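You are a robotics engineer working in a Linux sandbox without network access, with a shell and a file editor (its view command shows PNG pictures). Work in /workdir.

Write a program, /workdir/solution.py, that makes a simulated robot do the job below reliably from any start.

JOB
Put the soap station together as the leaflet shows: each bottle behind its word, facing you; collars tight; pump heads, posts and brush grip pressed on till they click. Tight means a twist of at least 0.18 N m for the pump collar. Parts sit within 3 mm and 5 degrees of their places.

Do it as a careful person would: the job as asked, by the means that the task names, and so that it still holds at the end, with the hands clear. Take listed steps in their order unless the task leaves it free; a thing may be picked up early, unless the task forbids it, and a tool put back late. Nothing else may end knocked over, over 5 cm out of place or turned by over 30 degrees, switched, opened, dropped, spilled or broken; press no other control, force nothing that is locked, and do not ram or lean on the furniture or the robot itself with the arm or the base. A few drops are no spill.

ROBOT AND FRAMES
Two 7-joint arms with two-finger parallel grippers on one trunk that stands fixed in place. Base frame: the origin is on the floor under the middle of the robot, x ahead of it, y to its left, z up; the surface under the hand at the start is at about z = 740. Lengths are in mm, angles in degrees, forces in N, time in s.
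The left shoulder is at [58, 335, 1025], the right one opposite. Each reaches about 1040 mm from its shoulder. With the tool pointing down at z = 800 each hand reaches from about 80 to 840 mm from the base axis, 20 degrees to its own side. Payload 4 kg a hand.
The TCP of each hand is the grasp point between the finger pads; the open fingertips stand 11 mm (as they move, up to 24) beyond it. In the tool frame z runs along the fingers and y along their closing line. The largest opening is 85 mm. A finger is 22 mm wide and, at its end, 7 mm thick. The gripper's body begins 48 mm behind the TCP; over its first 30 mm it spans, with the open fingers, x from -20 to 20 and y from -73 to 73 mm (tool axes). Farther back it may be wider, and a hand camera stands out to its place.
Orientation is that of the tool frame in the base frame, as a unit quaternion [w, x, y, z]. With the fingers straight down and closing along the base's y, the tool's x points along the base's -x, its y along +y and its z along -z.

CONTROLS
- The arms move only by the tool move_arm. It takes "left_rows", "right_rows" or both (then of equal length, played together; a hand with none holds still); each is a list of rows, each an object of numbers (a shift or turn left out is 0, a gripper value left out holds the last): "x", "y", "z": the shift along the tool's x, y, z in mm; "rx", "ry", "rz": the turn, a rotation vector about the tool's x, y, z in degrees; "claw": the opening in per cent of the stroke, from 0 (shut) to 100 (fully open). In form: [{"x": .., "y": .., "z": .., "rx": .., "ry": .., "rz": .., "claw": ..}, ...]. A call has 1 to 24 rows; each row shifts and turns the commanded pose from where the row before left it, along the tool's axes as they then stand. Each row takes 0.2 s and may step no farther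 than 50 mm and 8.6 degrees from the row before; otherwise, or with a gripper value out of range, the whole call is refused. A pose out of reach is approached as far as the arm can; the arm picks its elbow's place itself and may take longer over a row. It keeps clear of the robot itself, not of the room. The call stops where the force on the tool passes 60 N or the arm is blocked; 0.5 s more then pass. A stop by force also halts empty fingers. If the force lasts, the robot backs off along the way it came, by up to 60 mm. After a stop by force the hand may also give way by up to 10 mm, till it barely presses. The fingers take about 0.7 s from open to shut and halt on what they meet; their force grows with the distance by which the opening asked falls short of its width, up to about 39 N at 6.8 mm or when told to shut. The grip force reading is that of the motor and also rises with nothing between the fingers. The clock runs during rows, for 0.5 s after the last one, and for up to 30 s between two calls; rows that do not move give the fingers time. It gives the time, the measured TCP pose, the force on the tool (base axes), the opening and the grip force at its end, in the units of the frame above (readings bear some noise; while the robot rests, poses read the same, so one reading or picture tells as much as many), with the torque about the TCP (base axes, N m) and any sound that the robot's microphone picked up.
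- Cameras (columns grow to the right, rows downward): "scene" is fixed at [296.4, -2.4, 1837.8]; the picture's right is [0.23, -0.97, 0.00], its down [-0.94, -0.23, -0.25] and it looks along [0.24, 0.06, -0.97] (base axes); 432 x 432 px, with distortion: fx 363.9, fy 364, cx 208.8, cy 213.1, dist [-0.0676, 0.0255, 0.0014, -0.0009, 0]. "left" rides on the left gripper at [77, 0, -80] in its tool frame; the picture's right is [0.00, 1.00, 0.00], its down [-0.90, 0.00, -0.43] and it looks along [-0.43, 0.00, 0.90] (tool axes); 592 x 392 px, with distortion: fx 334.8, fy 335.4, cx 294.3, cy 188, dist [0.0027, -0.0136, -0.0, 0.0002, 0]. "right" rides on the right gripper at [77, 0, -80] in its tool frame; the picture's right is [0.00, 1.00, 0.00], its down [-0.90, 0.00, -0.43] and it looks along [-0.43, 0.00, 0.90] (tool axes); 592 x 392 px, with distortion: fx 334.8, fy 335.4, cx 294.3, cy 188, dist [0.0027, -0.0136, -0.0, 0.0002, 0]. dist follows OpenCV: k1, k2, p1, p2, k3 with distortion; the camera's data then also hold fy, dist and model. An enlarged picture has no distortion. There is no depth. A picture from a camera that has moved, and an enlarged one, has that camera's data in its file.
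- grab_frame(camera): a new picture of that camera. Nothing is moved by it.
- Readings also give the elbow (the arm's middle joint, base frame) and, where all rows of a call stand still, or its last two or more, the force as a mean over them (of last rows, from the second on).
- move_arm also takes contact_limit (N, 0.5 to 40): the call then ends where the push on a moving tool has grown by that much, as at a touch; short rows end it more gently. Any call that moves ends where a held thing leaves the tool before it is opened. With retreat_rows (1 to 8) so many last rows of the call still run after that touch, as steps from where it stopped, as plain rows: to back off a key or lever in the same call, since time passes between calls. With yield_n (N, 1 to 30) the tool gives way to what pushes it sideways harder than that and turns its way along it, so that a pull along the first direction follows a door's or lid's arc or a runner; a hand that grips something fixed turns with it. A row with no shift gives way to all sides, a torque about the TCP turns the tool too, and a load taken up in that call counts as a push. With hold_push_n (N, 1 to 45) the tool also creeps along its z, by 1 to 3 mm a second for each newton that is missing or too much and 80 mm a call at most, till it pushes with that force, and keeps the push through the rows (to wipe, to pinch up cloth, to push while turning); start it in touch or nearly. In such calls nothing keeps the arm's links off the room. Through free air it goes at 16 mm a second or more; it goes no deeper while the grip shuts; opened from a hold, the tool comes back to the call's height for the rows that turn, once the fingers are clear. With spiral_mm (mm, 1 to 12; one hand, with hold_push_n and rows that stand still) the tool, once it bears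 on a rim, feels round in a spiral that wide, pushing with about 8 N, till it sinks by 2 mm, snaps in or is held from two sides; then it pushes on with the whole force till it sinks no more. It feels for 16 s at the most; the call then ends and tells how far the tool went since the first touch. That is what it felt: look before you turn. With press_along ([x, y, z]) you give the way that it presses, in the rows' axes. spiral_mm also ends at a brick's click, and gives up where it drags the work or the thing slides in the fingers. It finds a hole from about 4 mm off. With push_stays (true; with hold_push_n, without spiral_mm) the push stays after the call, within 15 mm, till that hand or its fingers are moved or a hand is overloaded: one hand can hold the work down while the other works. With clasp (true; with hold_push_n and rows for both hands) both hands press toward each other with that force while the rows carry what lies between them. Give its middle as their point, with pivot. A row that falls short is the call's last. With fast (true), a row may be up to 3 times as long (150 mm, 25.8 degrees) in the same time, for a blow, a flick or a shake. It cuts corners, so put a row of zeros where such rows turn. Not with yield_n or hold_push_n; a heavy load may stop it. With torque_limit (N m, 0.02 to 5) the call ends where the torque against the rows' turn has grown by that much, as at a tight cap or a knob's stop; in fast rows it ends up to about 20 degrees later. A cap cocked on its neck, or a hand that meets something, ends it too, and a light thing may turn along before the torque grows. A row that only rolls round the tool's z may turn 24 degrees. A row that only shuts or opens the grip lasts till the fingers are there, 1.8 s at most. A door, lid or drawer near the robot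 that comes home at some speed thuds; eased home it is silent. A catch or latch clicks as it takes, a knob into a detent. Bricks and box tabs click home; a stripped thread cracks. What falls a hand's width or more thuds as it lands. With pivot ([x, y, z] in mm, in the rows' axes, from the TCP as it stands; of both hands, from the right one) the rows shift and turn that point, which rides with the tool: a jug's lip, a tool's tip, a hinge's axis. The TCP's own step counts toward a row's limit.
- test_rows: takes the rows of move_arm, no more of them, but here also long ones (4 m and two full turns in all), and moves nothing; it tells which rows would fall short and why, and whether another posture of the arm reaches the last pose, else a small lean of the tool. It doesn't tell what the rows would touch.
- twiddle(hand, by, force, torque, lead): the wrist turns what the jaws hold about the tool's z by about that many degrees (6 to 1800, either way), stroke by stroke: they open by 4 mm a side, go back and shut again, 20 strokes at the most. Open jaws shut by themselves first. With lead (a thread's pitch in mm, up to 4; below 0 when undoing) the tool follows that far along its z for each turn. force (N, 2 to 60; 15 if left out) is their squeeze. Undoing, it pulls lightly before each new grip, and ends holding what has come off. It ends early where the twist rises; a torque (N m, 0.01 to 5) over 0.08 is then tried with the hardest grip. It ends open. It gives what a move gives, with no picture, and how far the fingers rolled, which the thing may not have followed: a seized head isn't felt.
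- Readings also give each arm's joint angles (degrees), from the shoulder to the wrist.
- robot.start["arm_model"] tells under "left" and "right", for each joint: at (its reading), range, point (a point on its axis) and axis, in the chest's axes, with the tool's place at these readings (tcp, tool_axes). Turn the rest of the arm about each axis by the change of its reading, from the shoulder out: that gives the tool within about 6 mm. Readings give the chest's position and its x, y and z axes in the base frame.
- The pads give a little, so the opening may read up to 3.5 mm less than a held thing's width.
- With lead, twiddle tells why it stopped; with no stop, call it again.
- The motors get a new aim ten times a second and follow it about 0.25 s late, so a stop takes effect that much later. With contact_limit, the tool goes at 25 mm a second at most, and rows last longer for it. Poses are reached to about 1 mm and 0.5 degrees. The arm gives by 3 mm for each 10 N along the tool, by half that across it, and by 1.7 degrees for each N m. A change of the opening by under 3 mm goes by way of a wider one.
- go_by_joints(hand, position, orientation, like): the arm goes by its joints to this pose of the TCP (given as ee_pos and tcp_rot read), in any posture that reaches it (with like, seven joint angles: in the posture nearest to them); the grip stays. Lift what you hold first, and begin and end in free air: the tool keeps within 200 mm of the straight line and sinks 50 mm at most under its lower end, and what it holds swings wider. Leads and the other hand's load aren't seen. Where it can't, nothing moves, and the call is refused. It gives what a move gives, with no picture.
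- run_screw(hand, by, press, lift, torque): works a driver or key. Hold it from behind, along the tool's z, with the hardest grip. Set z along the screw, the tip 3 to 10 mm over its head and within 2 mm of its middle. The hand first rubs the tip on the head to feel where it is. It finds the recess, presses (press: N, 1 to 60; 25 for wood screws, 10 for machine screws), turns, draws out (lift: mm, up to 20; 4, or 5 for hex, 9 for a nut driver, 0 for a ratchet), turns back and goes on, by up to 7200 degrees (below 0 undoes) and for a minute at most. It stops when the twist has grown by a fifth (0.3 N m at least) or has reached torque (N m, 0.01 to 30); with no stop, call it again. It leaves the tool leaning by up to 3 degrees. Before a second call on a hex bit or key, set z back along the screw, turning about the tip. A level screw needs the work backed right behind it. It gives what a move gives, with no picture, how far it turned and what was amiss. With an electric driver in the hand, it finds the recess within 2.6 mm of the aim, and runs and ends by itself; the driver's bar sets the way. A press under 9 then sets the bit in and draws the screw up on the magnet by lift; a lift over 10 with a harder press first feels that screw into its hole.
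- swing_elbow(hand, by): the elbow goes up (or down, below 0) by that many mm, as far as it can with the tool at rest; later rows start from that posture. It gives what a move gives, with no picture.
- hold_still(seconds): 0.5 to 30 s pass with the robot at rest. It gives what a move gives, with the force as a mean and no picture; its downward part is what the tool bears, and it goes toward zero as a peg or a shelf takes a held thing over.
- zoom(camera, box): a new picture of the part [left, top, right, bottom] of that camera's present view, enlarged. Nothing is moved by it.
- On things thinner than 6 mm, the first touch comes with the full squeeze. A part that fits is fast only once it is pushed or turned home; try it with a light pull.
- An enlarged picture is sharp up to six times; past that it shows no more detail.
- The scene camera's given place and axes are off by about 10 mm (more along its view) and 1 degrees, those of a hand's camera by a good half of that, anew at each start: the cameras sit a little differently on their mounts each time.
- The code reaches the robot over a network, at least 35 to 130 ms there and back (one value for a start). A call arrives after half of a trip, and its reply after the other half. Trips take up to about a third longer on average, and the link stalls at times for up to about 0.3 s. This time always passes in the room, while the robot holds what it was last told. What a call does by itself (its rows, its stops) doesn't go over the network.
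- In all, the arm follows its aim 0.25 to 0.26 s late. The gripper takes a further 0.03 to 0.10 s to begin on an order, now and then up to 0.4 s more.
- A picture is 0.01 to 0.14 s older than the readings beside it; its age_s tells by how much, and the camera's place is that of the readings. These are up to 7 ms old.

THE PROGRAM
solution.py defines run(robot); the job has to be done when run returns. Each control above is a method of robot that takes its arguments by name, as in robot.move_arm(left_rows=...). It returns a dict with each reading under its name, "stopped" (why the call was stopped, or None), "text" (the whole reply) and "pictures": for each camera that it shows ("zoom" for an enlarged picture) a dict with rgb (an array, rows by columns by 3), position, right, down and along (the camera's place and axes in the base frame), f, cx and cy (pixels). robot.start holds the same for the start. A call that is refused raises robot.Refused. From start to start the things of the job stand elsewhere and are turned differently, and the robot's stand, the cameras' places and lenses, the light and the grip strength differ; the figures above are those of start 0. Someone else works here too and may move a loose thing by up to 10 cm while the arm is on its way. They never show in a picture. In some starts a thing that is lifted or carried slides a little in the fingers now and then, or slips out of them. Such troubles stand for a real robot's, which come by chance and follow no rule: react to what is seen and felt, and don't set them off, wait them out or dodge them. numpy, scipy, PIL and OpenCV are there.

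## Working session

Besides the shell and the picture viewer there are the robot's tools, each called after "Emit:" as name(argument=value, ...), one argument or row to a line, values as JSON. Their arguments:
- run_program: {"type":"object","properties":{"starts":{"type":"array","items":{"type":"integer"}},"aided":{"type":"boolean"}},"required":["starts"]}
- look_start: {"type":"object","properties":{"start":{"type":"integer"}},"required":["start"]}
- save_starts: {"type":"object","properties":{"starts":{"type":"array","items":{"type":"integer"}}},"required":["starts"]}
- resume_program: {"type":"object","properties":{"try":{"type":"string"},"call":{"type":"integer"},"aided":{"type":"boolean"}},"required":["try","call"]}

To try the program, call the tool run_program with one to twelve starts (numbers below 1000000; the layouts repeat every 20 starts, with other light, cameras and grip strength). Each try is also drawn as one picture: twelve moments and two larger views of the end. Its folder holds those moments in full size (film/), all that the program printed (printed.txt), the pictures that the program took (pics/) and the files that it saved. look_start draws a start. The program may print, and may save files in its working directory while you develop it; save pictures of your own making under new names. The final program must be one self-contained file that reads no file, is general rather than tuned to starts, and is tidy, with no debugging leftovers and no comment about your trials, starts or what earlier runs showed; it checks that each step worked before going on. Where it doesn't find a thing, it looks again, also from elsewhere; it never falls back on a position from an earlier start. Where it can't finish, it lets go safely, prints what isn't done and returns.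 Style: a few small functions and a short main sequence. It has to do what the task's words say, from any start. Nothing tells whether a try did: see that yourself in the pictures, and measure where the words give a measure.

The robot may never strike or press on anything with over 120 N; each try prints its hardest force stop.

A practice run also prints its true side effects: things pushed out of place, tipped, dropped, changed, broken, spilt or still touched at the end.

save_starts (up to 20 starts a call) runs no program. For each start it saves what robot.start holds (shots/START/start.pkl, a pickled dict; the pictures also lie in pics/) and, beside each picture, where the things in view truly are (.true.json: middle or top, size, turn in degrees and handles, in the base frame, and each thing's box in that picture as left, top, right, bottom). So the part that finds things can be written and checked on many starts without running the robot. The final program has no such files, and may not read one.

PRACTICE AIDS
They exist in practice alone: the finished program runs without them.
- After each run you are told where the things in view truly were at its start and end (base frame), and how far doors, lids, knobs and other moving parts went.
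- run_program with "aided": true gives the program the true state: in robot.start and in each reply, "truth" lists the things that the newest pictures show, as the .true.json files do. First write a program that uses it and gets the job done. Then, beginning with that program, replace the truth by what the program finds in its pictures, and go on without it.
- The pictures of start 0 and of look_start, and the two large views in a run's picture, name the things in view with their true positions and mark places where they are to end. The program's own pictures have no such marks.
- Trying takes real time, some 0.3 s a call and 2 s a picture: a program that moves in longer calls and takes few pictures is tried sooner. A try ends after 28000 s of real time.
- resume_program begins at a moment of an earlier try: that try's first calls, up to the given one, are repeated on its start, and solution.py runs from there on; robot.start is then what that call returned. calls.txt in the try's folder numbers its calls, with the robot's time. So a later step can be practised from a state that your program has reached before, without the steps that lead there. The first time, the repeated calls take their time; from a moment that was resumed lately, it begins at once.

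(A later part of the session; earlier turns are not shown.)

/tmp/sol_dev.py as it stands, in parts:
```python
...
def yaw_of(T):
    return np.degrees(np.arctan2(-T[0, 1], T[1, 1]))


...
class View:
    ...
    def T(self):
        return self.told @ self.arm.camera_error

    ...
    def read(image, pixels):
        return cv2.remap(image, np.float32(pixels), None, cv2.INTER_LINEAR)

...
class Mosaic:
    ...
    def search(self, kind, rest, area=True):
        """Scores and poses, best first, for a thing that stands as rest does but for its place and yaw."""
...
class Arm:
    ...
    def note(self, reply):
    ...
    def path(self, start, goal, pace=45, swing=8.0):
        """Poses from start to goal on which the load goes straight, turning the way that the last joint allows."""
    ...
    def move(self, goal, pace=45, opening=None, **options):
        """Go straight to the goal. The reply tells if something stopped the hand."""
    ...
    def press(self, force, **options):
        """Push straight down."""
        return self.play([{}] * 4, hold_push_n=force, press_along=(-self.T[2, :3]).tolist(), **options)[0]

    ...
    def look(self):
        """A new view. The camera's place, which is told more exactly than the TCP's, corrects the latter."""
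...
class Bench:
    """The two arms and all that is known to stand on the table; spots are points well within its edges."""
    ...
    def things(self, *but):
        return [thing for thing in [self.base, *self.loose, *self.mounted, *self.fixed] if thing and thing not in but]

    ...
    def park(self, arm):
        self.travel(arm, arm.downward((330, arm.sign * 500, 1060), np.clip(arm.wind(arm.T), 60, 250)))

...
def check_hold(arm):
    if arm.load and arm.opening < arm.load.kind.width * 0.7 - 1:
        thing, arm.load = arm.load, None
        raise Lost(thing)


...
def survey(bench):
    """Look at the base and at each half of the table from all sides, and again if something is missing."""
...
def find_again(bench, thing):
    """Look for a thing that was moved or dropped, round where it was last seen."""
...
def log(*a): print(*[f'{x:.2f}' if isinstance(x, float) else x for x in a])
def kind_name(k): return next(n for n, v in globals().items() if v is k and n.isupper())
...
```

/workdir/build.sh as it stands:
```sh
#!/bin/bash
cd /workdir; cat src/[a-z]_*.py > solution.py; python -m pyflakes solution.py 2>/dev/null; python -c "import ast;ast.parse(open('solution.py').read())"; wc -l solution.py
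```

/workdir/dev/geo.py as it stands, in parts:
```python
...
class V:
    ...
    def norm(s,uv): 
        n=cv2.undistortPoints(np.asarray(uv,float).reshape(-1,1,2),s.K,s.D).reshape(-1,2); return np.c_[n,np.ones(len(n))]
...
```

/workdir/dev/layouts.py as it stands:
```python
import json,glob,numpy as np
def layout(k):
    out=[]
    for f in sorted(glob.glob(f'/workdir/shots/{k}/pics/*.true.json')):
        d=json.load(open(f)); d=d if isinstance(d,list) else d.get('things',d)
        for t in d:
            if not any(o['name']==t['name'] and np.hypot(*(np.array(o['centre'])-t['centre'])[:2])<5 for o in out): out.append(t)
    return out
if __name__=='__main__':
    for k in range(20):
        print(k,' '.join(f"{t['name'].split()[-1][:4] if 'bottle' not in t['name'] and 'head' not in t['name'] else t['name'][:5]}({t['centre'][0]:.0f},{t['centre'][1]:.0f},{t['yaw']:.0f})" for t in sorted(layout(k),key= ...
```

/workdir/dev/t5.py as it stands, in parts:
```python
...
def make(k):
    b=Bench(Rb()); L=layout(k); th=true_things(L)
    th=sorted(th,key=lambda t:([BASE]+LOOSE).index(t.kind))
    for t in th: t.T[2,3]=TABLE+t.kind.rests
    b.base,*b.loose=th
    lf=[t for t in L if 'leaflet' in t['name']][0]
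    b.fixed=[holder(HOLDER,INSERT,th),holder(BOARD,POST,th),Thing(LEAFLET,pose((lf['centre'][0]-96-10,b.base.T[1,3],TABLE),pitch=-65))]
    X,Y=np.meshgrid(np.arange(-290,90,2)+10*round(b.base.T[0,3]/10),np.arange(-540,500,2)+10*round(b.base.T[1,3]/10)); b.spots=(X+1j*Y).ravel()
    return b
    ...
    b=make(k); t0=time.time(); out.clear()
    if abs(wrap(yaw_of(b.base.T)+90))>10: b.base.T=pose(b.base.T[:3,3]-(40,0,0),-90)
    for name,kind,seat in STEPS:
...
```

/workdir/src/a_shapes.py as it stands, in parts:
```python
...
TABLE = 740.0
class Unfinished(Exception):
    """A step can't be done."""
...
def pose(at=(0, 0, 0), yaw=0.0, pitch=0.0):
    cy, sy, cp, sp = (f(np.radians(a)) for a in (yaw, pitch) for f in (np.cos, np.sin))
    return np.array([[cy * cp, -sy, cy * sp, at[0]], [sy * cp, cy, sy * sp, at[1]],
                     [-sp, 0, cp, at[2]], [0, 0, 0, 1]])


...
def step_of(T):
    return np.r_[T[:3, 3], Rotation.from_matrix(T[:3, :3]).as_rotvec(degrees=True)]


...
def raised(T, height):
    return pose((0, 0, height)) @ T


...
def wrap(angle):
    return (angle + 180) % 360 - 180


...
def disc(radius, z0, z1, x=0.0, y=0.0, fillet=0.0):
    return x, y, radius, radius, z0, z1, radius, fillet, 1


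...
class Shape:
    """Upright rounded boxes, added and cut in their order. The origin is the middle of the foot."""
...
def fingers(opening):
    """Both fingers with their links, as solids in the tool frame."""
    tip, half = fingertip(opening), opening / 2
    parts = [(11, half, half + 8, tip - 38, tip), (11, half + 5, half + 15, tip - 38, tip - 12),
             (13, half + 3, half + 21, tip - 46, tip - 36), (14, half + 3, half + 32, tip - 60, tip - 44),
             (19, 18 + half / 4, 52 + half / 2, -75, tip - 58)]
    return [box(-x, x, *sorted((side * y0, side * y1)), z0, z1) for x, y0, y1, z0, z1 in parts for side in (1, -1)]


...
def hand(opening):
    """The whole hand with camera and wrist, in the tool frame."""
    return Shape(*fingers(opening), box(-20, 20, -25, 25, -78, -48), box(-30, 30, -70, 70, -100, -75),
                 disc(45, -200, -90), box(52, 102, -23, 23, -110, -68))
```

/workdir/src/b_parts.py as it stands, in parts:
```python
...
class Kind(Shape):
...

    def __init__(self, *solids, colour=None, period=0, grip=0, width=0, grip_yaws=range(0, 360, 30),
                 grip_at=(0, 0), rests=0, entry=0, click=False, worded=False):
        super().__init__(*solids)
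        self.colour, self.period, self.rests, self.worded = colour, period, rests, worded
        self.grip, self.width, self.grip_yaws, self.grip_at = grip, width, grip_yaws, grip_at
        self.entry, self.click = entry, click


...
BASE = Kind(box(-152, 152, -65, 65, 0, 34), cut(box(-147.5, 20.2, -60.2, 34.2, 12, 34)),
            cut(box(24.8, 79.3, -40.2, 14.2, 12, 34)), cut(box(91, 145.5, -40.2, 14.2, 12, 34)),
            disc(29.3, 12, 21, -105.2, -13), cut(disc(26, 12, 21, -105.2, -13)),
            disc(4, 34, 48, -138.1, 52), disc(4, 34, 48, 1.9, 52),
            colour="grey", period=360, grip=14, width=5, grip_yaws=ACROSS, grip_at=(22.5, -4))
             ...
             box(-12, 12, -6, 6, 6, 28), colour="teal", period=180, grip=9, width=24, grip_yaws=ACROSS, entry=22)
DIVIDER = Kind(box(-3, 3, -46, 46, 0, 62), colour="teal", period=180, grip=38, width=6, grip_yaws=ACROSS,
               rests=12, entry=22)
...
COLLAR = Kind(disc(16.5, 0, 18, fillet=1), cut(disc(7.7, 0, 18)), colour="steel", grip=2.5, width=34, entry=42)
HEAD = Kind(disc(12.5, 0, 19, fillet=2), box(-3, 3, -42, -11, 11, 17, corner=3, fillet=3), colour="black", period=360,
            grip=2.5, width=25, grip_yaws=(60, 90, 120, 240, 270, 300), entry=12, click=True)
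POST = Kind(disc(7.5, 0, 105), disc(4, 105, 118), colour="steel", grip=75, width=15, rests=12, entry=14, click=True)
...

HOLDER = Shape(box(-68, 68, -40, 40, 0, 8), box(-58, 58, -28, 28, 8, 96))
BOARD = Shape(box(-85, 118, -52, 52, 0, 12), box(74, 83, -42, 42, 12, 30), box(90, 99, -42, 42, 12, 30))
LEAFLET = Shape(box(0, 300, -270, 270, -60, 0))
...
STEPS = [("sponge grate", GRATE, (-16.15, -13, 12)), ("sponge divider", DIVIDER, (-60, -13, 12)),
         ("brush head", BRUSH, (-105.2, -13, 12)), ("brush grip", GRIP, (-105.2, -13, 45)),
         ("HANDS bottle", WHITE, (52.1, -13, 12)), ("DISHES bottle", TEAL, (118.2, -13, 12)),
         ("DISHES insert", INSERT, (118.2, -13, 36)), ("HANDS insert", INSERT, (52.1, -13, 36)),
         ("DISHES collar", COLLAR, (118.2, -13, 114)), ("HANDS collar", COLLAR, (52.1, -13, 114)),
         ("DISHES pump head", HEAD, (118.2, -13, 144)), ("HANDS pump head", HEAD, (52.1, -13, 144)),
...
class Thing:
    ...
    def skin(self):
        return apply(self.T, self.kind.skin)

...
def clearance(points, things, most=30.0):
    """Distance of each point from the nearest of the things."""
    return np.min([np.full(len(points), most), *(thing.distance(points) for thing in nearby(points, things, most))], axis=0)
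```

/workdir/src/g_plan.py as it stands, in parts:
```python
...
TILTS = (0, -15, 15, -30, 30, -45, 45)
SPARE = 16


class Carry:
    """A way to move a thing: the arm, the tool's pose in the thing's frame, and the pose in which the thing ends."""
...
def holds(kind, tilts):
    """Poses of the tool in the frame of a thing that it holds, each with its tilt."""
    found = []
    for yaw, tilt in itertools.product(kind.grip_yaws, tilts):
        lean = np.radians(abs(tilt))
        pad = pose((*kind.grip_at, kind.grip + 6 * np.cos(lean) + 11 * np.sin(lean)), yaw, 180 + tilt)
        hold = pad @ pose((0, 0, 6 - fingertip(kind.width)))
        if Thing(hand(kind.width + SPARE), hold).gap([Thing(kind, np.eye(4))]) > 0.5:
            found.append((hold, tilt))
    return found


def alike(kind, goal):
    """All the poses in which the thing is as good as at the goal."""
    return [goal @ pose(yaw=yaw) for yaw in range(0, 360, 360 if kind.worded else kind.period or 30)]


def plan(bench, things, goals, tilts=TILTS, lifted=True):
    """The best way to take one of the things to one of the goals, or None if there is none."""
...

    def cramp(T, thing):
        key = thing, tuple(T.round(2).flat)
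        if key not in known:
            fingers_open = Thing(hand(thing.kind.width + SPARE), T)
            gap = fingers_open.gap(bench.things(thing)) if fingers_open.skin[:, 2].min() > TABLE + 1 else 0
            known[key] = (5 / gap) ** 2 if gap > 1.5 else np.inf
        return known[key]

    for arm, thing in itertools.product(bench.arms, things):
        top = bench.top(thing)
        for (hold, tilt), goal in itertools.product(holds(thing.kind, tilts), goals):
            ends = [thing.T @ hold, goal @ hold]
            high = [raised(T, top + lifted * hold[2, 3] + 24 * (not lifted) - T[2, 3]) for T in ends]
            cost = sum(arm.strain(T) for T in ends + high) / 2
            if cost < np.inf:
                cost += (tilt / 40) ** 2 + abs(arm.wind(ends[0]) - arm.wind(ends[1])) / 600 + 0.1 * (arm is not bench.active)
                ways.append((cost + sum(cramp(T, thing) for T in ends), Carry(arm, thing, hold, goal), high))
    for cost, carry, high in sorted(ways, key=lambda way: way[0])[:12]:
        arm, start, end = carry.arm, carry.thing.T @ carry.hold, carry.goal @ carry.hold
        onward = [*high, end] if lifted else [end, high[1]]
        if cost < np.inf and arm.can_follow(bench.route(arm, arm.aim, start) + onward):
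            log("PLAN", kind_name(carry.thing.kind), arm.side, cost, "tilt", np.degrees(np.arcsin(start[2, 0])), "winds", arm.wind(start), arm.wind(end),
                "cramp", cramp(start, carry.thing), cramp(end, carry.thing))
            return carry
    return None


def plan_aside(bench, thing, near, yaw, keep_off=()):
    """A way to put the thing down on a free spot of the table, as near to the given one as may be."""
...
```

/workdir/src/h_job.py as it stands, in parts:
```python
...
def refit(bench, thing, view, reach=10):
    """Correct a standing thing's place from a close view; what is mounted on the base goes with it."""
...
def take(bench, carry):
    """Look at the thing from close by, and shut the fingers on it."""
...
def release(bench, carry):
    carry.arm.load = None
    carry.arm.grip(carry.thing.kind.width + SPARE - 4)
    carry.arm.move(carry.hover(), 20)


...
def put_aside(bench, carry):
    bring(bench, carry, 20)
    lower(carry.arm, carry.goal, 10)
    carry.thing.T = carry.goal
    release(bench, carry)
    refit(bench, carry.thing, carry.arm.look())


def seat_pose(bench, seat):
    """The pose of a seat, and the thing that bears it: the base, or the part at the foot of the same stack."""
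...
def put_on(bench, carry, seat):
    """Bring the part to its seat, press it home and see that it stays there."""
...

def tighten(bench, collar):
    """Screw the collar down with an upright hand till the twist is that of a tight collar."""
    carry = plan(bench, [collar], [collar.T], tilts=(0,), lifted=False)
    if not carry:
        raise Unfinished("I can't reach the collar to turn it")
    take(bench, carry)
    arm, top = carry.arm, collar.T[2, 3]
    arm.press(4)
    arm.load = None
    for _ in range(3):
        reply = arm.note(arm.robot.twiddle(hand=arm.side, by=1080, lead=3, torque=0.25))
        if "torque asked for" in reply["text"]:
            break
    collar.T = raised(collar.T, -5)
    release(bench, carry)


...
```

```bash
cd /workdir && sed -i 's/BOARD = Shape(box(-85, 118, -52, 52, 0, 12), box(74, 83, -42, 42, 12, 30), box(90, 99, -42, 42, 12, 30))/BOARD = Shape(box(-54, 117, -50, 50, 0, 12), box(-40, 40, -14, 14, 12, 26), box(74, 99, -46, 46, 12, 26))/' src/b_parts.py && python - <<'EOF'
s=open('dev/t5.py').read()
s=s.replace("    lf=[t for t in L if 'leaflet' in t['name']][0]\n","    edge=max([b.base.T[0,3]+(110 if abs(abs(yaw_of(b.base.T))-90)<30 else 200)]+[t.T[0,3]+50 for t in b.loose if abs(t.T[1,3]-b.base.T[1,3]+30)<210])\n").replace("lf['centre'][0]-96-10","edge-10")
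open('dev/t5.py','w').write(s)
EOF
export OMP_NUM_THREADS=1 OPENBLAS_NUM_THREADS=1; (python dev/t5.py 0 1 2 3 4 5 6 7 8 9 > /tmp/p1.txt 2>&1 & sleep 1; python dev/t5.py 10 11 12 13 14 15 16 17 18 19 > /tmp/p2.txt 2>&1; wait); cat /tmp/p1.txt /tmp/p2.txt
```

```text
0 15s NONE-sponge grate DIVI:l45/1.6 BRUS:l-0/0.7 GRIP:l15/0.7 WHIT:l15/0.4 TEAL:l15/0.7 INSE:l15/1.4 INSE:l15/1.4 COLL:l15/0.4 COLL:r-0/0.5 COLL:l15/0.4 COLL:r-0/0.7 HEAD:l15/0.5 HEAD:r15/0.8 POST:r30/0.9 POST:r15/0.5 RAIL:l30/1.1
1 18s NONE-sponge grate DIVI:l45/1.6 BRUS:l-0/0.7 GRIP:r15/0.5 WHIT:l-0/0.4 TEAL:l15/0.5 INSE:l15/1.3 INSE:l15/1.3 COLL:r15/0.5 COLL:r-0/0.3 NONE-HANDS collar COLL:r-0/0.3 HEAD:r-0/0.5 HEAD:r-0/0.5 POST:r30/0.7 POST:r15/0.3 RAIL:l-0/0.4
2 19s NONE-sponge grate DIVI:l45/1.6 BRUS:l15/0.8 GRIP:r-15/0.7 WHIT:l-0/0.4 TEAL:r-0/0.2 INSE:l15/1.4 INSE:l15/1.3 COLL:r-0/0.3 COLL:r-0/0.3 COLL:l-0/0.4 COLL:r-0/0.4 HEAD:r-0/0.2 HEAD:r-0/0.4 POST:r15/0.4 POST:r-0/0.2 RAIL:l-0/0.3
3 18s NONE-sponge grate DIVI:r45/1.7 BRUS:l-0/1.0 GRIP:l-0/0.3 WHIT:l-0/0.1 TEAL:l-0/0.2 INSE:l15/1.3 INSE:l15/1.3 COLL:l-0/0.2 COLL:l-0/0.3 COLL:l15/0.4 COLL:l-0/0.3 HEAD:l-0/0.2 HEAD:l15/0.7 POST:l15/0.3 POST:r15/0.4 RAIL:l-0/0.2
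4 19s NONE-sponge grate DIVI:r45/1.9 BRUS:r-0/0.8 GRIP:r-0/0.3 WHIT:l-0/0.3 TEAL:l15/0.4 INSE:l15/1.4 INSE:l15/1.3 COLL:r-0/0.3 COLL:r-0/0.3 COLL:r15/0.6 COLL:r-0/0.3 HEAD:r-0/0.2 HEAD:r-0/0.4 POST:r15/0.3 POST:r-0/0.1 RAIL:r15/0.6
5 15s NONE-sponge grate DIVI:r45/1.8 BRUS:r15/0.9 GRIP:r15/0.4 WHIT:r15/0.7 TEAL:r15/0.9 INSE:l15/1.7 INSE:l15/1.4 COLL:r-0/0.4 COLL:r-0/0.3 COLL:l15/0.5 COLL:r-0/0.4 HEAD:r-0/0.5 HEAD:r-0/0.4 POST:r30/0.7 POST:r15/0.2 RAIL:r15/0.9
6 13s NONE-sponge grate DIVI:r45/1.6 BRUS:l15/1.0 GRIP:l15/0.6 WHIT:l15/0.5 TEAL:l15/0.4 INSE:l15/1.4 INSE:l15/1.4 COLL:r-0/0.4 COLL:r-0/0.5 COLL:r15/0.4 COLL:r-0/0.7 HEAD:l15/0.5 NONE-HANDS pump head POST:r30/1.1 POST:r15/0.6 RAIL:l15/0.5
7 14s NONE-sponge grate DIVI:r45/1.7 BRUS:l15/1.1 GRIP:r15/0.8 WHIT:l15/0.5 TEAL:r15/0.7 INSE:l15/1.6 INSE:l15/1.4 COLL:r-0/0.3 COLL:r-0/0.4 COLL:r-0/0.3 COLL:r-0/0.4 HEAD:r-0/0.2 HEAD:l15/0.9 POST:r30/0.9 POST:r15/0.3 RAIL:l15/0.6
8 16s NONE-sponge grate DIVI:r45/1.6 BRUS:l-0/0.8 GRIP:l-0/0.3 WHIT:l-0/0.2 TEAL:l-0/0.2 INSE:l15/1.3 INSE:l15/1.3 COLL:l-0/0.2 COLL:l-0/0.3 COLL:l-15/0.5 COLL:l-0/0.3 HEAD:l-0/0.5 HEAD:l-0/0.7 POST:l15/0.4 POST:l15/0.5 RAIL:l-0/0.2
9 19s NONE-sponge grate DIVI:l45/1.9 BRUS:r-45/5.8!2.3,1.6 GRIP:r-0/0.3 WHIT:l-0/0.7 TEAL:l-0/0.4 INSE:l15/1.3 INSE:l15/1.3 COLL:l-0/0.2 COLL:l-0/0.4 COLL:l-0/0.2 COLL:l-0/0.3 HEAD:l-0/0.4 NONE-HANDS pump head POST:r15/0.4 POST:r-0/0.1 RAIL:l15/0.4
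10 20s NONE-sponge grate DIVI:l45/1.6 BRUS:r15/1.0 GRIP:l-0/0.3 WHIT:l-0/0.3 TEAL:l15/0.4 INSE:l15/1.3 INSE:l15/1.3 COLL:l15/0.4 COLL:r-0/0.4 COLL:l-15/1.5 COLL:l-0/0.4 HEAD:r-0/0.2 HEAD:r-0/0.6 POST:r15/0.5 POST:r15/0.2 RAIL:r-0/0.7
11 18s NONE-sponge grate DIVI:r45/1.7 BRUS:r15/1.0 GRIP:l15/0.5 WHIT:l-0/0.2 TEAL:l-0/0.2 INSE:l15/1.3 INSE:l15/1.3 COLL:l-0/0.3 COLL:l-0/0.4 COLL:l-0/0.2 COLL:l-0/0.3 HEAD:l-0/0.4 HEAD:l-0/0.5 POST:r30/0.8 POST:r15/0.2 RAIL:l-0/0.3
12 17s NONE-sponge grate DIVI:l45/2.1 BRUS:r-0/1.1 GRIP:r-0/1.0 WHIT:r15/0.2 TEAL:r15/1.0 INSE:l15/1.5 INSE:l15/1.3 COLL:r-0/0.3 COLL:r-0/0.3 COLL:l15/0.5 COLL:r-0/0.4 HEAD:r-0/0.4 HEAD:r-15/0.5 POST:r15/0.5 POST:r15/0.2 RAIL:l15/0.4
13 17s NONE-sponge grate DIVI:r45/1.9 BRUS:l15/0.9 GRIP:l-0/0.7 WHIT:l-0/0.6 TEAL:r-0/0.2 INSE:l15/1.5 INSE:l15/1.3 COLL:l15/0.4 COLL:r-0/0.4 COLL:r15/0.5 COLL:r-0/0.3 HEAD:r-0/0.3 NONE-HANDS pump head POST:r15/0.4 POST:r-0/0.2 RAIL:r15/0.4
14 18s NONE-sponge grate DIVI:r45/1.7 BRUS:l-0/0.8 GRIP:l-0/0.3 WHIT:l-0/0.4 TEAL:l-15/1.1 INSE:l15/1.3 INSE:l15/1.3 COLL:l-0/0.3 COLL:l-0/0.3 COLL:l-0/0.3 COLL:l-0/0.3 HEAD:l-0/0.4 HEAD:l-0/0.4 POST:l15/0.3 POST:r15/0.4 RAIL:l-0/0.2
15 19s NONE-sponge grate DIVI:r45/1.7 BRUS:r-0/0.8 GRIP:r-0/0.2 WHIT:l-0/0.6 TEAL:l-0/0.5 INSE:l15/1.3 INSE:l15/1.3 COLL:l-0/0.3 COLL:l-0/0.4 COLL:l-0/0.3 COLL:l-0/0.3 HEAD:l15/0.6 HEAD:r15/0.7 POST:r15/0.3 POST:r-0/0.1 RAIL:l-0/0.2
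16 13s NONE-sponge grate DIVI:r45/1.6 BRUS:r15/0.9 GRIP:l-0/0.4 WHIT:l15/0.3 TEAL:l-15/1.1 INSE:l15/1.4 INSE:l15/1.4 COLL:l15/0.5 COLL:r-0/0.4 COLL:l15/0.4 COLL:r-0/0.5 HEAD:r-0/0.4 HEAD:r-0/0.5 POST:r30/0.8 POST:r15/0.3 RAIL:l15/0.4
17 12s NONE-sponge grate DIVI:r45/1.6 BRUS:l30/1.3 GRIP:l15/0.4 WHIT:l15/0.4 TEAL:l15/0.7 INSE:l15/1.5 INSE:l15/1.4 COLL:l15/0.5 COLL:r-0/1.1 COLL:l15/0.5 COLL:l-0/1.3 HEAD:r15/0.4 HEAD:r15/0.7 POST:l30/1.0 POST:r30/0.9 RAIL:l15/0.6
18 18s NONE-sponge grate NONE-sponge divider BRUS:l15/0.9 GRIP:r-0/0.5 WHIT:l-15/0.5 TEAL:l-0/0.1 INSE:l15/1.3 INSE:l15/1.3 COLL:l-0/0.2 COLL:l-0/0.3 COLL:l-0/0.4 COLL:l-0/0.3 HEAD:r-0/0.5 HEAD:r-0/0.4 POST:r15/0.4 POST:r15/0.3 RAIL:l-0/0.3
19 11s NONE-sponge grate DIVI:r45/1.6 BRUS:l30/1.2 GRIP:l30/1.0 WHIT:l15/0.5 TEAL:r15/1.4 INSE:l30/2.0 INSE:l15/1.6 COLL:l15/0.8 COLL:r-0/1.2 COLL:l15/0.7 COLL:r-0/2.1 HEAD:r15/0.4 HEAD:l15/0.5 POST:r45/1.5 POST:r30/0.8 RAIL:l30/1.3
```

```bash
cd /workdir && cat > dev/sub.py <<'EOF'
def sub(f,a,b):
    f='/workdir/src/'+f; s=open(f).read(); assert s.count(a)==1,(f,a,s.count(a)); open(f,'w').write(s.replace(a,b))
def tail(f,marker,new):
    f='/workdir/src/'+f; s=open(f).read(); open(f,'w').write(s[:s.index(marker)]+new)
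def func(f,name,new,indent=''):
    """replace def/class `name` by new"""
    import re
    f='/workdir/src/'+f; s=open(f).read()
    m=re.search(r'^'+indent+r'(def|class) '+name+r'\b.*?(?=^\n*'+(indent+r'(def |@)|^\n*' if indent else '')+r'[^\s]|\Z)',s[:] ,re.S|re.M)
    i=m.start(); body=s[i:].split('\n'); n=1
    while n<len(body) and (not body[n].strip() or body[n].startswith(indent+' ')): n+=1
    while not body[n-1].strip(): n-=1
    open(f,'w').write(s[:i]+new.strip('\n')+'\n'+'\n'.join(body[n:]))
EOF
python - <<'EOF'
import sys; sys.path.insert(0,'dev')
from sub import *
sub('a_shapes.py','''(14, half + 3, half + 32, tip - 60, tip - 44),
             (19, 18 + half / 4, 52 + half / 2, -75, tip - 58)]''','''(14, half + 3, half + 32, tip - 60, tip - 44),
             (19, 18 + half / 4, 42 + half * 0.75, tip - 70, tip - 58), (19, 18 + half / 4, 53 + half / 2, -75, tip - 70)]''')
sub('b_parts.py','grip=38, width=6','grip=45, width=6')
sub('b_parts.py','grip_yaws=range(0, 360, 30)','grip_yaws=range(0, 360, 20)')
sub('b_parts.py','(60, 90, 120, 240, 270, 300)','(50, 70, 90, 110, 130, 230, 250, 270, 290, 310)')
sub('b_parts.py','HOLDER = Shape','FOOTPRINT, TURNING_CIRCLE = Shape(BASE.solids[0]), Shape(disc(166, 0, 34))\nHOLDER = Shape')
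sub('g_plan.py','kind.period or 30','kind.period or 20')
sub('g_plan.py','SPARE = 16\n','SPARE_TAKING, SPARE_LEAVING = 16, 10\n')
sub('g_plan.py','hand(kind.width + SPARE), hold','hand(kind.width + SPARE_TAKING), hold')
sub('g_plan.py','''    def cramp(T, thing):
        key = thing, tuple(T.round(2).flat)
        if key not in known:
            fingers_open = Thing(hand(thing.kind.width + SPARE), T)
            gap = fingers_open.gap(bench.things(thing)) if fingers_open.skin[:, 2].min() > TABLE + 1 else 0
            known[key] = (5 / gap) ** 2 if gap > 1.5 else np.inf
        return known[key]
''','''    def cramp(T, thing, spare):
        key = thing, spare, tuple(T.round(2).flat)
        if key not in known:
            open_hand = Thing(hand(thing.kind.width + spare), T)
            gap = open_hand.gap(bench.things(thing)) if open_hand.skin[:, 2].min() > TABLE + 1 else 0
            known[key] = (4 / gap) ** 2 if gap > 1.5 else np.inf
        return known[key]
''')
sub('g_plan.py','''cost += (tilt / 40) ** 2 + abs''','''cost += (tilt / 30) ** 2 + abs''')
sub('g_plan.py','''                ways.append((cost + sum(cramp(T, thing) for T in ends), Carry(arm, thing, hold, goal), high))''','''                cost += cramp(ends[0], thing, SPARE_TAKING) + cramp(ends[1], thing, SPARE_LEAVING)
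                ways.append((cost, Carry(arm, thing, hold, goal), high))''')
sub('g_plan.py','cramp(start, carry.thing), cramp(end, carry.thing)','cramp(start, carry.thing, SPARE_TAKING), cramp(end, carry.thing, SPARE_LEAVING)')
sub('h_job.py','thing.kind.width + SPARE)','thing.kind.width + SPARE_TAKING)')
sub('h_job.py','kind.width + SPARE - 4)','kind.width + SPARE_LEAVING)')
open('src/g_plan.py','a').write('''

def plan_turn(bench):
    """The poses through which the base is slid to turn it round, and the ground that it covers on the way."""
    start, yaw = bench.base.T[:3, 3], yaw_of(bench.base.T)
    skins = [(thing.skin, 100 if thing in bench.fixed or thing.kind.rests else 1) for thing in bench.things(bench.base)]
    ways = []
    for shift in itertools.product(range(-200, 1, 20), range(-80, 81, 20), [0]):
        pivot, home = start + shift, start + np.multiply(shift, min(1, 40 / max(1, norm(shift))))
        ground = [Thing(TURNING_CIRCLE, pose(pivot))]
        ground += [Thing(FOOTPRINT, pose(at, turn)) for end, turn in ((start, yaw), (home, -90)) for at in np.linspace(pivot, end, 3)]
        cost = sum(weight for skin, weight in skins if clearance(skin, ground).min() < 8)
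        ways.append((cost + norm(shift) / 100 + 100 * (home[0] > 690), [pose(pivot, yaw), pose(pivot, -90), pose(home, -90)], ground))
    cost, poses, ground = min(ways, key=lambda way: way[0])
    log("turn", cost, poses[0][:3, 3] - start)
    if cost >= 100:
        raise Unfinished("there is no room to turn the base")
    return poses, ground
''')
tail('h_job.py','def tighten','''# ---------------------------------------------------------------- the steps

def persist(bench, step, *details):
    """Repeat a step till it tells that it is done, and look for whatever goes missing meanwhile."""
    for _ in range(10):
        try:
            if step(bench, *details):
                return
        except Lost as lost:
            log("LOST", kind_name(lost.thing.kind))
            find_again(bench, lost.thing)
    raise Unfinished("it didn't work in several tries")


def clear(bench, ground):
    """Put a part aside that stands on this ground; tell if none is left."""
    for thing in bench.loose:
        if not thing.kind.rests and clearance(thing.skin, ground).min() < 8:
            put_aside(bench, plan_aside(bench, thing, thing.T[:2, 3], yaw_of(thing.T), ground))
            return False
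    return True


def slide_base(bench, goal):
    """Move the base, barely off the table, by the wall in its middle; tell if it is there."""
    miss = step_of(inv(goal) @ bench.base.T)
    if abs(miss).max() < 4:
        return True
    carry = plan(bench, [bench.base], [goal], lifted=False)
    if not carry:
        raise Unfinished("I can't reach the base to move it")
    take(bench, carry)
    for T in (bench.base.T, goal):
        stopped = carry.arm.move(raised(T, 6) @ inv(carry.arm.held), 20)["stopped"]
        check_hold(carry.arm)
        if stopped:
            break
    carry.arm.move(raised(carry.arm.aim, -6), 8)
    release(bench, carry)
    bench.base.T = pose((*bench.base.T[:2, 3], TABLE), yaw_of(bench.base.T))
    refit(bench, bench.base, carry.arm.look())
    return False


def face_base(bench):
    """Have the words on the base face the robot."""
    if abs(wrap(yaw_of(bench.base.T) + 90)) > 12:
        poses, ground = plan_turn(bench)
        persist(bench, clear, ground)
        for goal in poses:
            persist(bench, slide_base, goal)


def mount(bench, kind, seat):
    """Put a part of this kind on its seat. If no hand can do so in one go, it is put down nearer first."""
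    parts = [thing for thing in bench.loose if thing.kind is kind]
    goal = seat_pose(bench, seat)[0]
    carry = plan(bench, parts, alike(kind, goal))
    if not carry:
        put_aside(bench, plan_aside(bench, parts[0], (430, goal[1, 3] / 2), yaw_of(goal)))
        return False
    put_on(bench, carry, seat)
    bench.loose.remove(carry.thing)
    bench.mounted.append(carry.thing)
    return True


def tighten(bench, collar):
    """Screw the collar down with an upright hand; tell if the twist rose to that of a tight collar."""
    carry = plan(bench, [collar], [collar.T], tilts=(0,), lifted=False)
    if not carry:
        raise Unfinished("I can't reach the collar to turn it")
    take(bench, carry)
    arm = carry.arm
    arm.press(4)
    arm.load = None
    reply = arm.note(arm.robot.twiddle(hand=arm.side, by=1080, lead=3, torque=0.25))
    collar.T = raised(collar.T, -5)
    release(bench, carry)
    return "torque asked for" in reply["text"]


def run(robot):
    bench = Bench(robot)
    survey(bench)
    face_base(bench)
    for name, kind, seat in STEPS:
        log("STEP", name)
        persist(bench, mount, kind, seat)
        if kind is COLLAR:
            persist(bench, tighten, bench.mounted[-1])
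    bench.park(bench.active)
''')
s=open('dev/t5.py').read(); s=s[:s.index("    if abs(wrap(yaw_of(b.base.T)+90))>10")]+'''    def do(c): c.thing.T=c.goal; b.active=c.arm
    try:
      if abs(wrap(yaw_of(b.base.T)+90))>12:
        poses,ground=plan_turn(b); out.append(f'pivot{poses[0][:2,3]-b.base.T[:2,3]}')
        for t in b.loose:
            if not t.kind.rests and clearance(t.skin,ground).min()<8: do(plan_aside(b,t,t.T[:2,3],yaw_of(t.T),ground))
        for g in poses:
            if abs(step_of(inv(g)@b.base.T)).max()>4:
                c=plan(b,[b.base],[g],lifted=False)
                if c: do(c)
                else: out.append('NOBASE'); b.base.T=g
        out.append('|')
      for name,kind,seat in STEPS:
        parts=[t for t in b.loose if t.kind is kind]
        for n in range(3):
            goal=seat_pose(b,seat)[0]; c=plan(b,parts,alike(kind,goal))
            if c: break
            out.append('RELAY'); do(plan_aside(b,parts[0],(430,goal[1,3]/2),yaw_of(goal)))
        do(c); t=c.thing
        b.loose.remove(t); b.mounted.append(t)
        if kind is COLLAR:
            if not plan(b,[t],[t.T],(0,),False): out.append('NOTWIDDLE')
            t.T=raised(t.T,-5)
    except Unfinished as e: out.append('FAIL '+str(e))
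    print(k,f'{time.time()-t0:.0f}s',' '.join(o for o in out if ':' not in o or float(o.split('/')[1].split('!')[0])>1.2 or o[:4] in('BASE',)),flush=True)
'''
open('dev/t5.py','w').write(s)
EOF
export OMP_NUM_THREADS=1 OPENBLAS_NUM_THREADS=1; (python dev/t5.py 0 1 2 3 4 5 6 7 8 9 > /tmp/p1.txt 2>&1 & sleep 1; python dev/t5.py 10 11 12 13 14 15 16 17 18 19 > /tmp/p2.txt 2>&1; wait); cat /tmp/p1.txt /tmp/p2.txt
```

```text
0 26s GRAT:r15/1.3 DIVI:r30/1.3 INSE:l15/1.3 POST:r30/1.3 RAIL:l30/1.5
1 44s DIVI:r30/1.4 RELAY FAIL I find no free place to put a part down
2 25s DIVI:l30/1.4 INSE:l15/1.3
3 1s FAIL there is no room to turn the base
4 27s pivot[-80. -60.] BASE:l-0/0.1 BASE:l-0/0.6 BASE:r-0/0.1 | DIVI:r30/1.3 INSE:l15/1.3
5 22s DIVI:r30/1.3 INSE:l15/1.6 INSE:l15/1.3
6 19s GRAT:r15/1.4 DIVI:r30/1.3 HEAD:r15/1.9 POST:r30/1.4
7 19s GRAT:r-0/1.3 DIVI:r30/1.3 INSE:l15/1.4 POST:r30/1.3
8 25s GRAT:r-15/1.7 DIVI:l30/1.4
9 38s pivot[  0. -60.] BASE:l-0/0.0 BASE:l-0/0.2 BASE:l-0/0.1 | DIVI:r30/1.5
10 33s DIVI:r30/1.3 COLL:l-15/1.6
11 32s DIVI:r30/1.3
12 23s DIVI:r30/1.7
13 25s pivot[-80.   0.] BASE:r-0/0.1 BASE:l-0/0.7 BASE:l-0/0.1 | DIVI:r30/1.4 INSE:l15/1.3
14 25s GRAT:r-0/1.3 DIVI:r30/1.3
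15 27s DIVI:r30/1.3
16 20s pivot[-80.   0.] BASE:r15/0.3 BASE:r-0/0.7 BASE:r-0/0.1 | DIVI:r30/1.3 INSE:l15/1.3
17 16s GRAT:r15/1.4 DIVI:r30/1.3 BRUS:l30/1.4 INSE:l15/1.4 INSE:l15/1.3 COLL:l-0/1.3 POST:l30/1.4
18 4s RELAY FAIL I find no free place to put a part down
19 25s pivot[-80.   0.] BASE:l15/0.5 BASE:l-0/1.2 BASE:l15/0.4 | GRAT:r15/1.7 DIVI:r30/1.4 GRIP:r15/1.3 TEAL:r15/1.3 INSE:l15/1.9 INSE:l15/1.5 COLL:r-0/2.0 POST:r45/2.5 RAIL:l30/1.7
```

```bash
cd /workdir && ./build.sh
python -c "import ast;ast.parse(open('/workdir/solution.py').read())"
```

```text
1181 solution.py
```

Emit:
run_program(
  starts=[40,44],
  aided=true,
)

```text
start 40: the program crashed; ended at 404 s after 373 calls; force stops 0; side effects: none; picture: runs/011_start40/film.png
truly, at the start (base frame, mm): soap station base middle [623.0, 30.0, 764.0], turned -90.0 degrees; white soap bottle middle [574.0, 335.0, 795.0], turned 15.0 degrees; pump insert middle [680.0, 325.0, 810.0], turned 97.0 degrees; teal soap bottle middle [463.0, 220.0, 795.0], turned -170.0 degrees; pump insert middle [687.0, 265.0, 810.0], turned 97.0 degrees; sponge divider middle [601.0, -188.0, 783.0], turned -94.0 degrees; sponge grate middle [510.0, -423.0, 754.0], turned -113.0 degrees; brush head middle [408.0, 51.0, 762.0], turned 24.0 degrees; cloth rail middle [413.0, -363.0, 746.0], turned 82.0 degrees; pump collar middle [639.0, 431.0, 749.0], turned -13.0 degrees; pump head middle [429.0, -166.0, 749.0], turned 79.0 degrees; rail post middle [597.0, -248.0, 811.0], turned 86.0 degrees; pump collar middle [573.0, 223.0, 749.0], turned 167.0 degrees; pump head middle [426.0, 346.0, 749.0], turned -5.0 degrees; rail post middle [593.0, -301.0, 811.0], turned 86.0 degrees; brush grip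 middle [736.0, 63.0, 756.0], turned 121.0 degrees
truly, at the end (base frame, mm): soap station base middle [623.0, 30.0, 764.0], turned -90.0 degrees; white soap bottle middle [574.0, 335.0, 795.0], turned 15.0 degrees; pump insert middle [680.0, 325.0, 810.0], turned 97.0 degrees; teal soap bottle middle [463.0, 220.0, 795.0], turned -170.0 degrees; pump insert middle [687.0, 265.0, 810.0], turned 97.0 degrees; sponge divider middle [611.0, 90.0, 783.0], turned -90.0 degrees; sponge grate middle [611.0, 46.0, 766.0], turned -90.0 degrees; brush head middle [431.0, 69.0, 762.0], turned -67.0 degrees; cloth rail middle [413.0, -363.0, 746.0], turned 82.0 degrees; pump collar middle [639.0, 431.0, 749.0], turned -13.0 degrees; pump head middle [429.0, -166.0, 749.0], turned 79.0 degrees; rail post middle [597.0, -248.0, 811.0], turned 86.0 degrees; pump collar middle [573.0, 223.0, 749.0], turned 167.0 degrees; pump head middle [426.0, 346.0, 749.0], turned -5.0 degrees; rail post middle [593.0, -301.0, 811.0], turned 86.0 degrees; brush grip middle [736.0, 63.0, 756.0], turned 121.0 degrees
Traceback (most recent call last):
  File "solution.py", line 1181, in run
    t0 = time.process_time(); _run(_Spy(robot)); log('cpu', time.process_time() - t0)
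                              ~~~~^^^^^^^^^^^^^
  File "solution.py", line 1145, in run
    persist(bench, mount, kind, seat)
    ~~~~~~~^^^^^^^^^^^^^^^^^^^^^^^^^^
  File "solution.py", line 1068, in persist
    raise Unfinished("it didn't work in several tries")
<run_path>.Unfinished: it didn't work in several tries

start 44: the program crashed; ended at 572 s after 617 calls; force stops 0; side effects: none; picture: runs/011_start44/film.png
truly, at the start (base frame, mm): soap station base middle [532.0, -63.0, 764.0], turned 91.0 degrees; white soap bottle middle [446.0, 358.0, 795.0], turned -51.0 degrees; pump insert middle [521.0, 208.0, 810.0], turned 88.0 degrees; teal soap bottle middle [418.0, 156.0, 795.0], turned -10.0 degrees; pump insert middle [518.0, 148.0, 810.0], turned 88.0 degrees; sponge divider middle [599.0, -302.0, 783.0], turned -83.0 degrees; sponge grate middle [544.0, -569.0, 754.0], turned 120.0 degrees; brush head middle [364.0, -226.0, 762.0], turned 153.0 degrees; cloth rail middle [308.0, -383.0, 746.0], turned -85.0 degrees; pump collar middle [314.0, 10.0, 749.0], turned 49.0 degrees; pump head middle [362.0, -72.0, 749.0], turned -95.0 degrees; rail post middle [607.0, -361.0, 811.0], turned 97.0 degrees; pump collar middle [310.0, 352.0, 749.0], turned 42.0 degrees; pump head middle [389.0, 37.0, 749.0], turned 61.0 degrees; rail post middle [613.0, -414.0, 811.0], turned 97.0 degrees; brush grip middle [378.0, -350.0, 756.0], turned 74.0 degrees
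truly, at the end (base frame, mm): soap station base middle [513.0, -84.0, 764.0], turned -91.0 degrees; white soap bottle middle [499.0, -136.0, 807.0], turned -91.0 degrees; pump insert middle [521.0, 208.0, 810.0], turned 88.0 degrees; teal soap bottle middle [380.0, -101.0, 795.0], turned -92.0 degrees; pump insert middle [518.0, 148.0, 810.0], turned 88.0 degrees; sponge divider middle [500.0, -24.0, 783.0], turned -90.0 degrees; sponge grate middle [501.0, -68.0, 766.0], turned 89.0 degrees; brush head middle [503.0, 22.0, 774.0], turned 171.0 degrees; cloth rail middle [308.0, -383.0, 746.0], turned -85.0 degrees; pump collar middle [314.0, 10.0, 749.0], turned 49.0 degrees; pump head middle [264.0, -103.0, 749.0], turned -84.0 degrees; rail post middle [607.0, -361.0, 811.0], turned 97.0 degrees; pump head middle [343.0, 91.0, 749.0], turned 61.0 degrees; rail post middle [613.0, -414.0, 811.0], turned 97.0 degrees; brush grip middle [503.0, 22.0, 802.0], turned 104.0 degrees; pump holder middle [520.0, 178.0, 788.0], turned -92.0 degrees
Traceback (most recent call last):
  File "solution.py", line 1181, in run
    t0 = time.process_time(); _run(_Spy(robot)); log('cpu', time.process_time() - t0)
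                              ~~~~^^^^^^^^^^^^^
  File "solution.py", line 1145, in run
    persist(bench, mount, kind, seat)
    ~~~~~~~^^^^^^^^^^^^^^^^^^^^^^^^^^
  File "solution.py", line 1068, in persist
    raise Unfinished("it didn't work in several tries")
<run_path>.Unfinished: it didn't work in several tries
```

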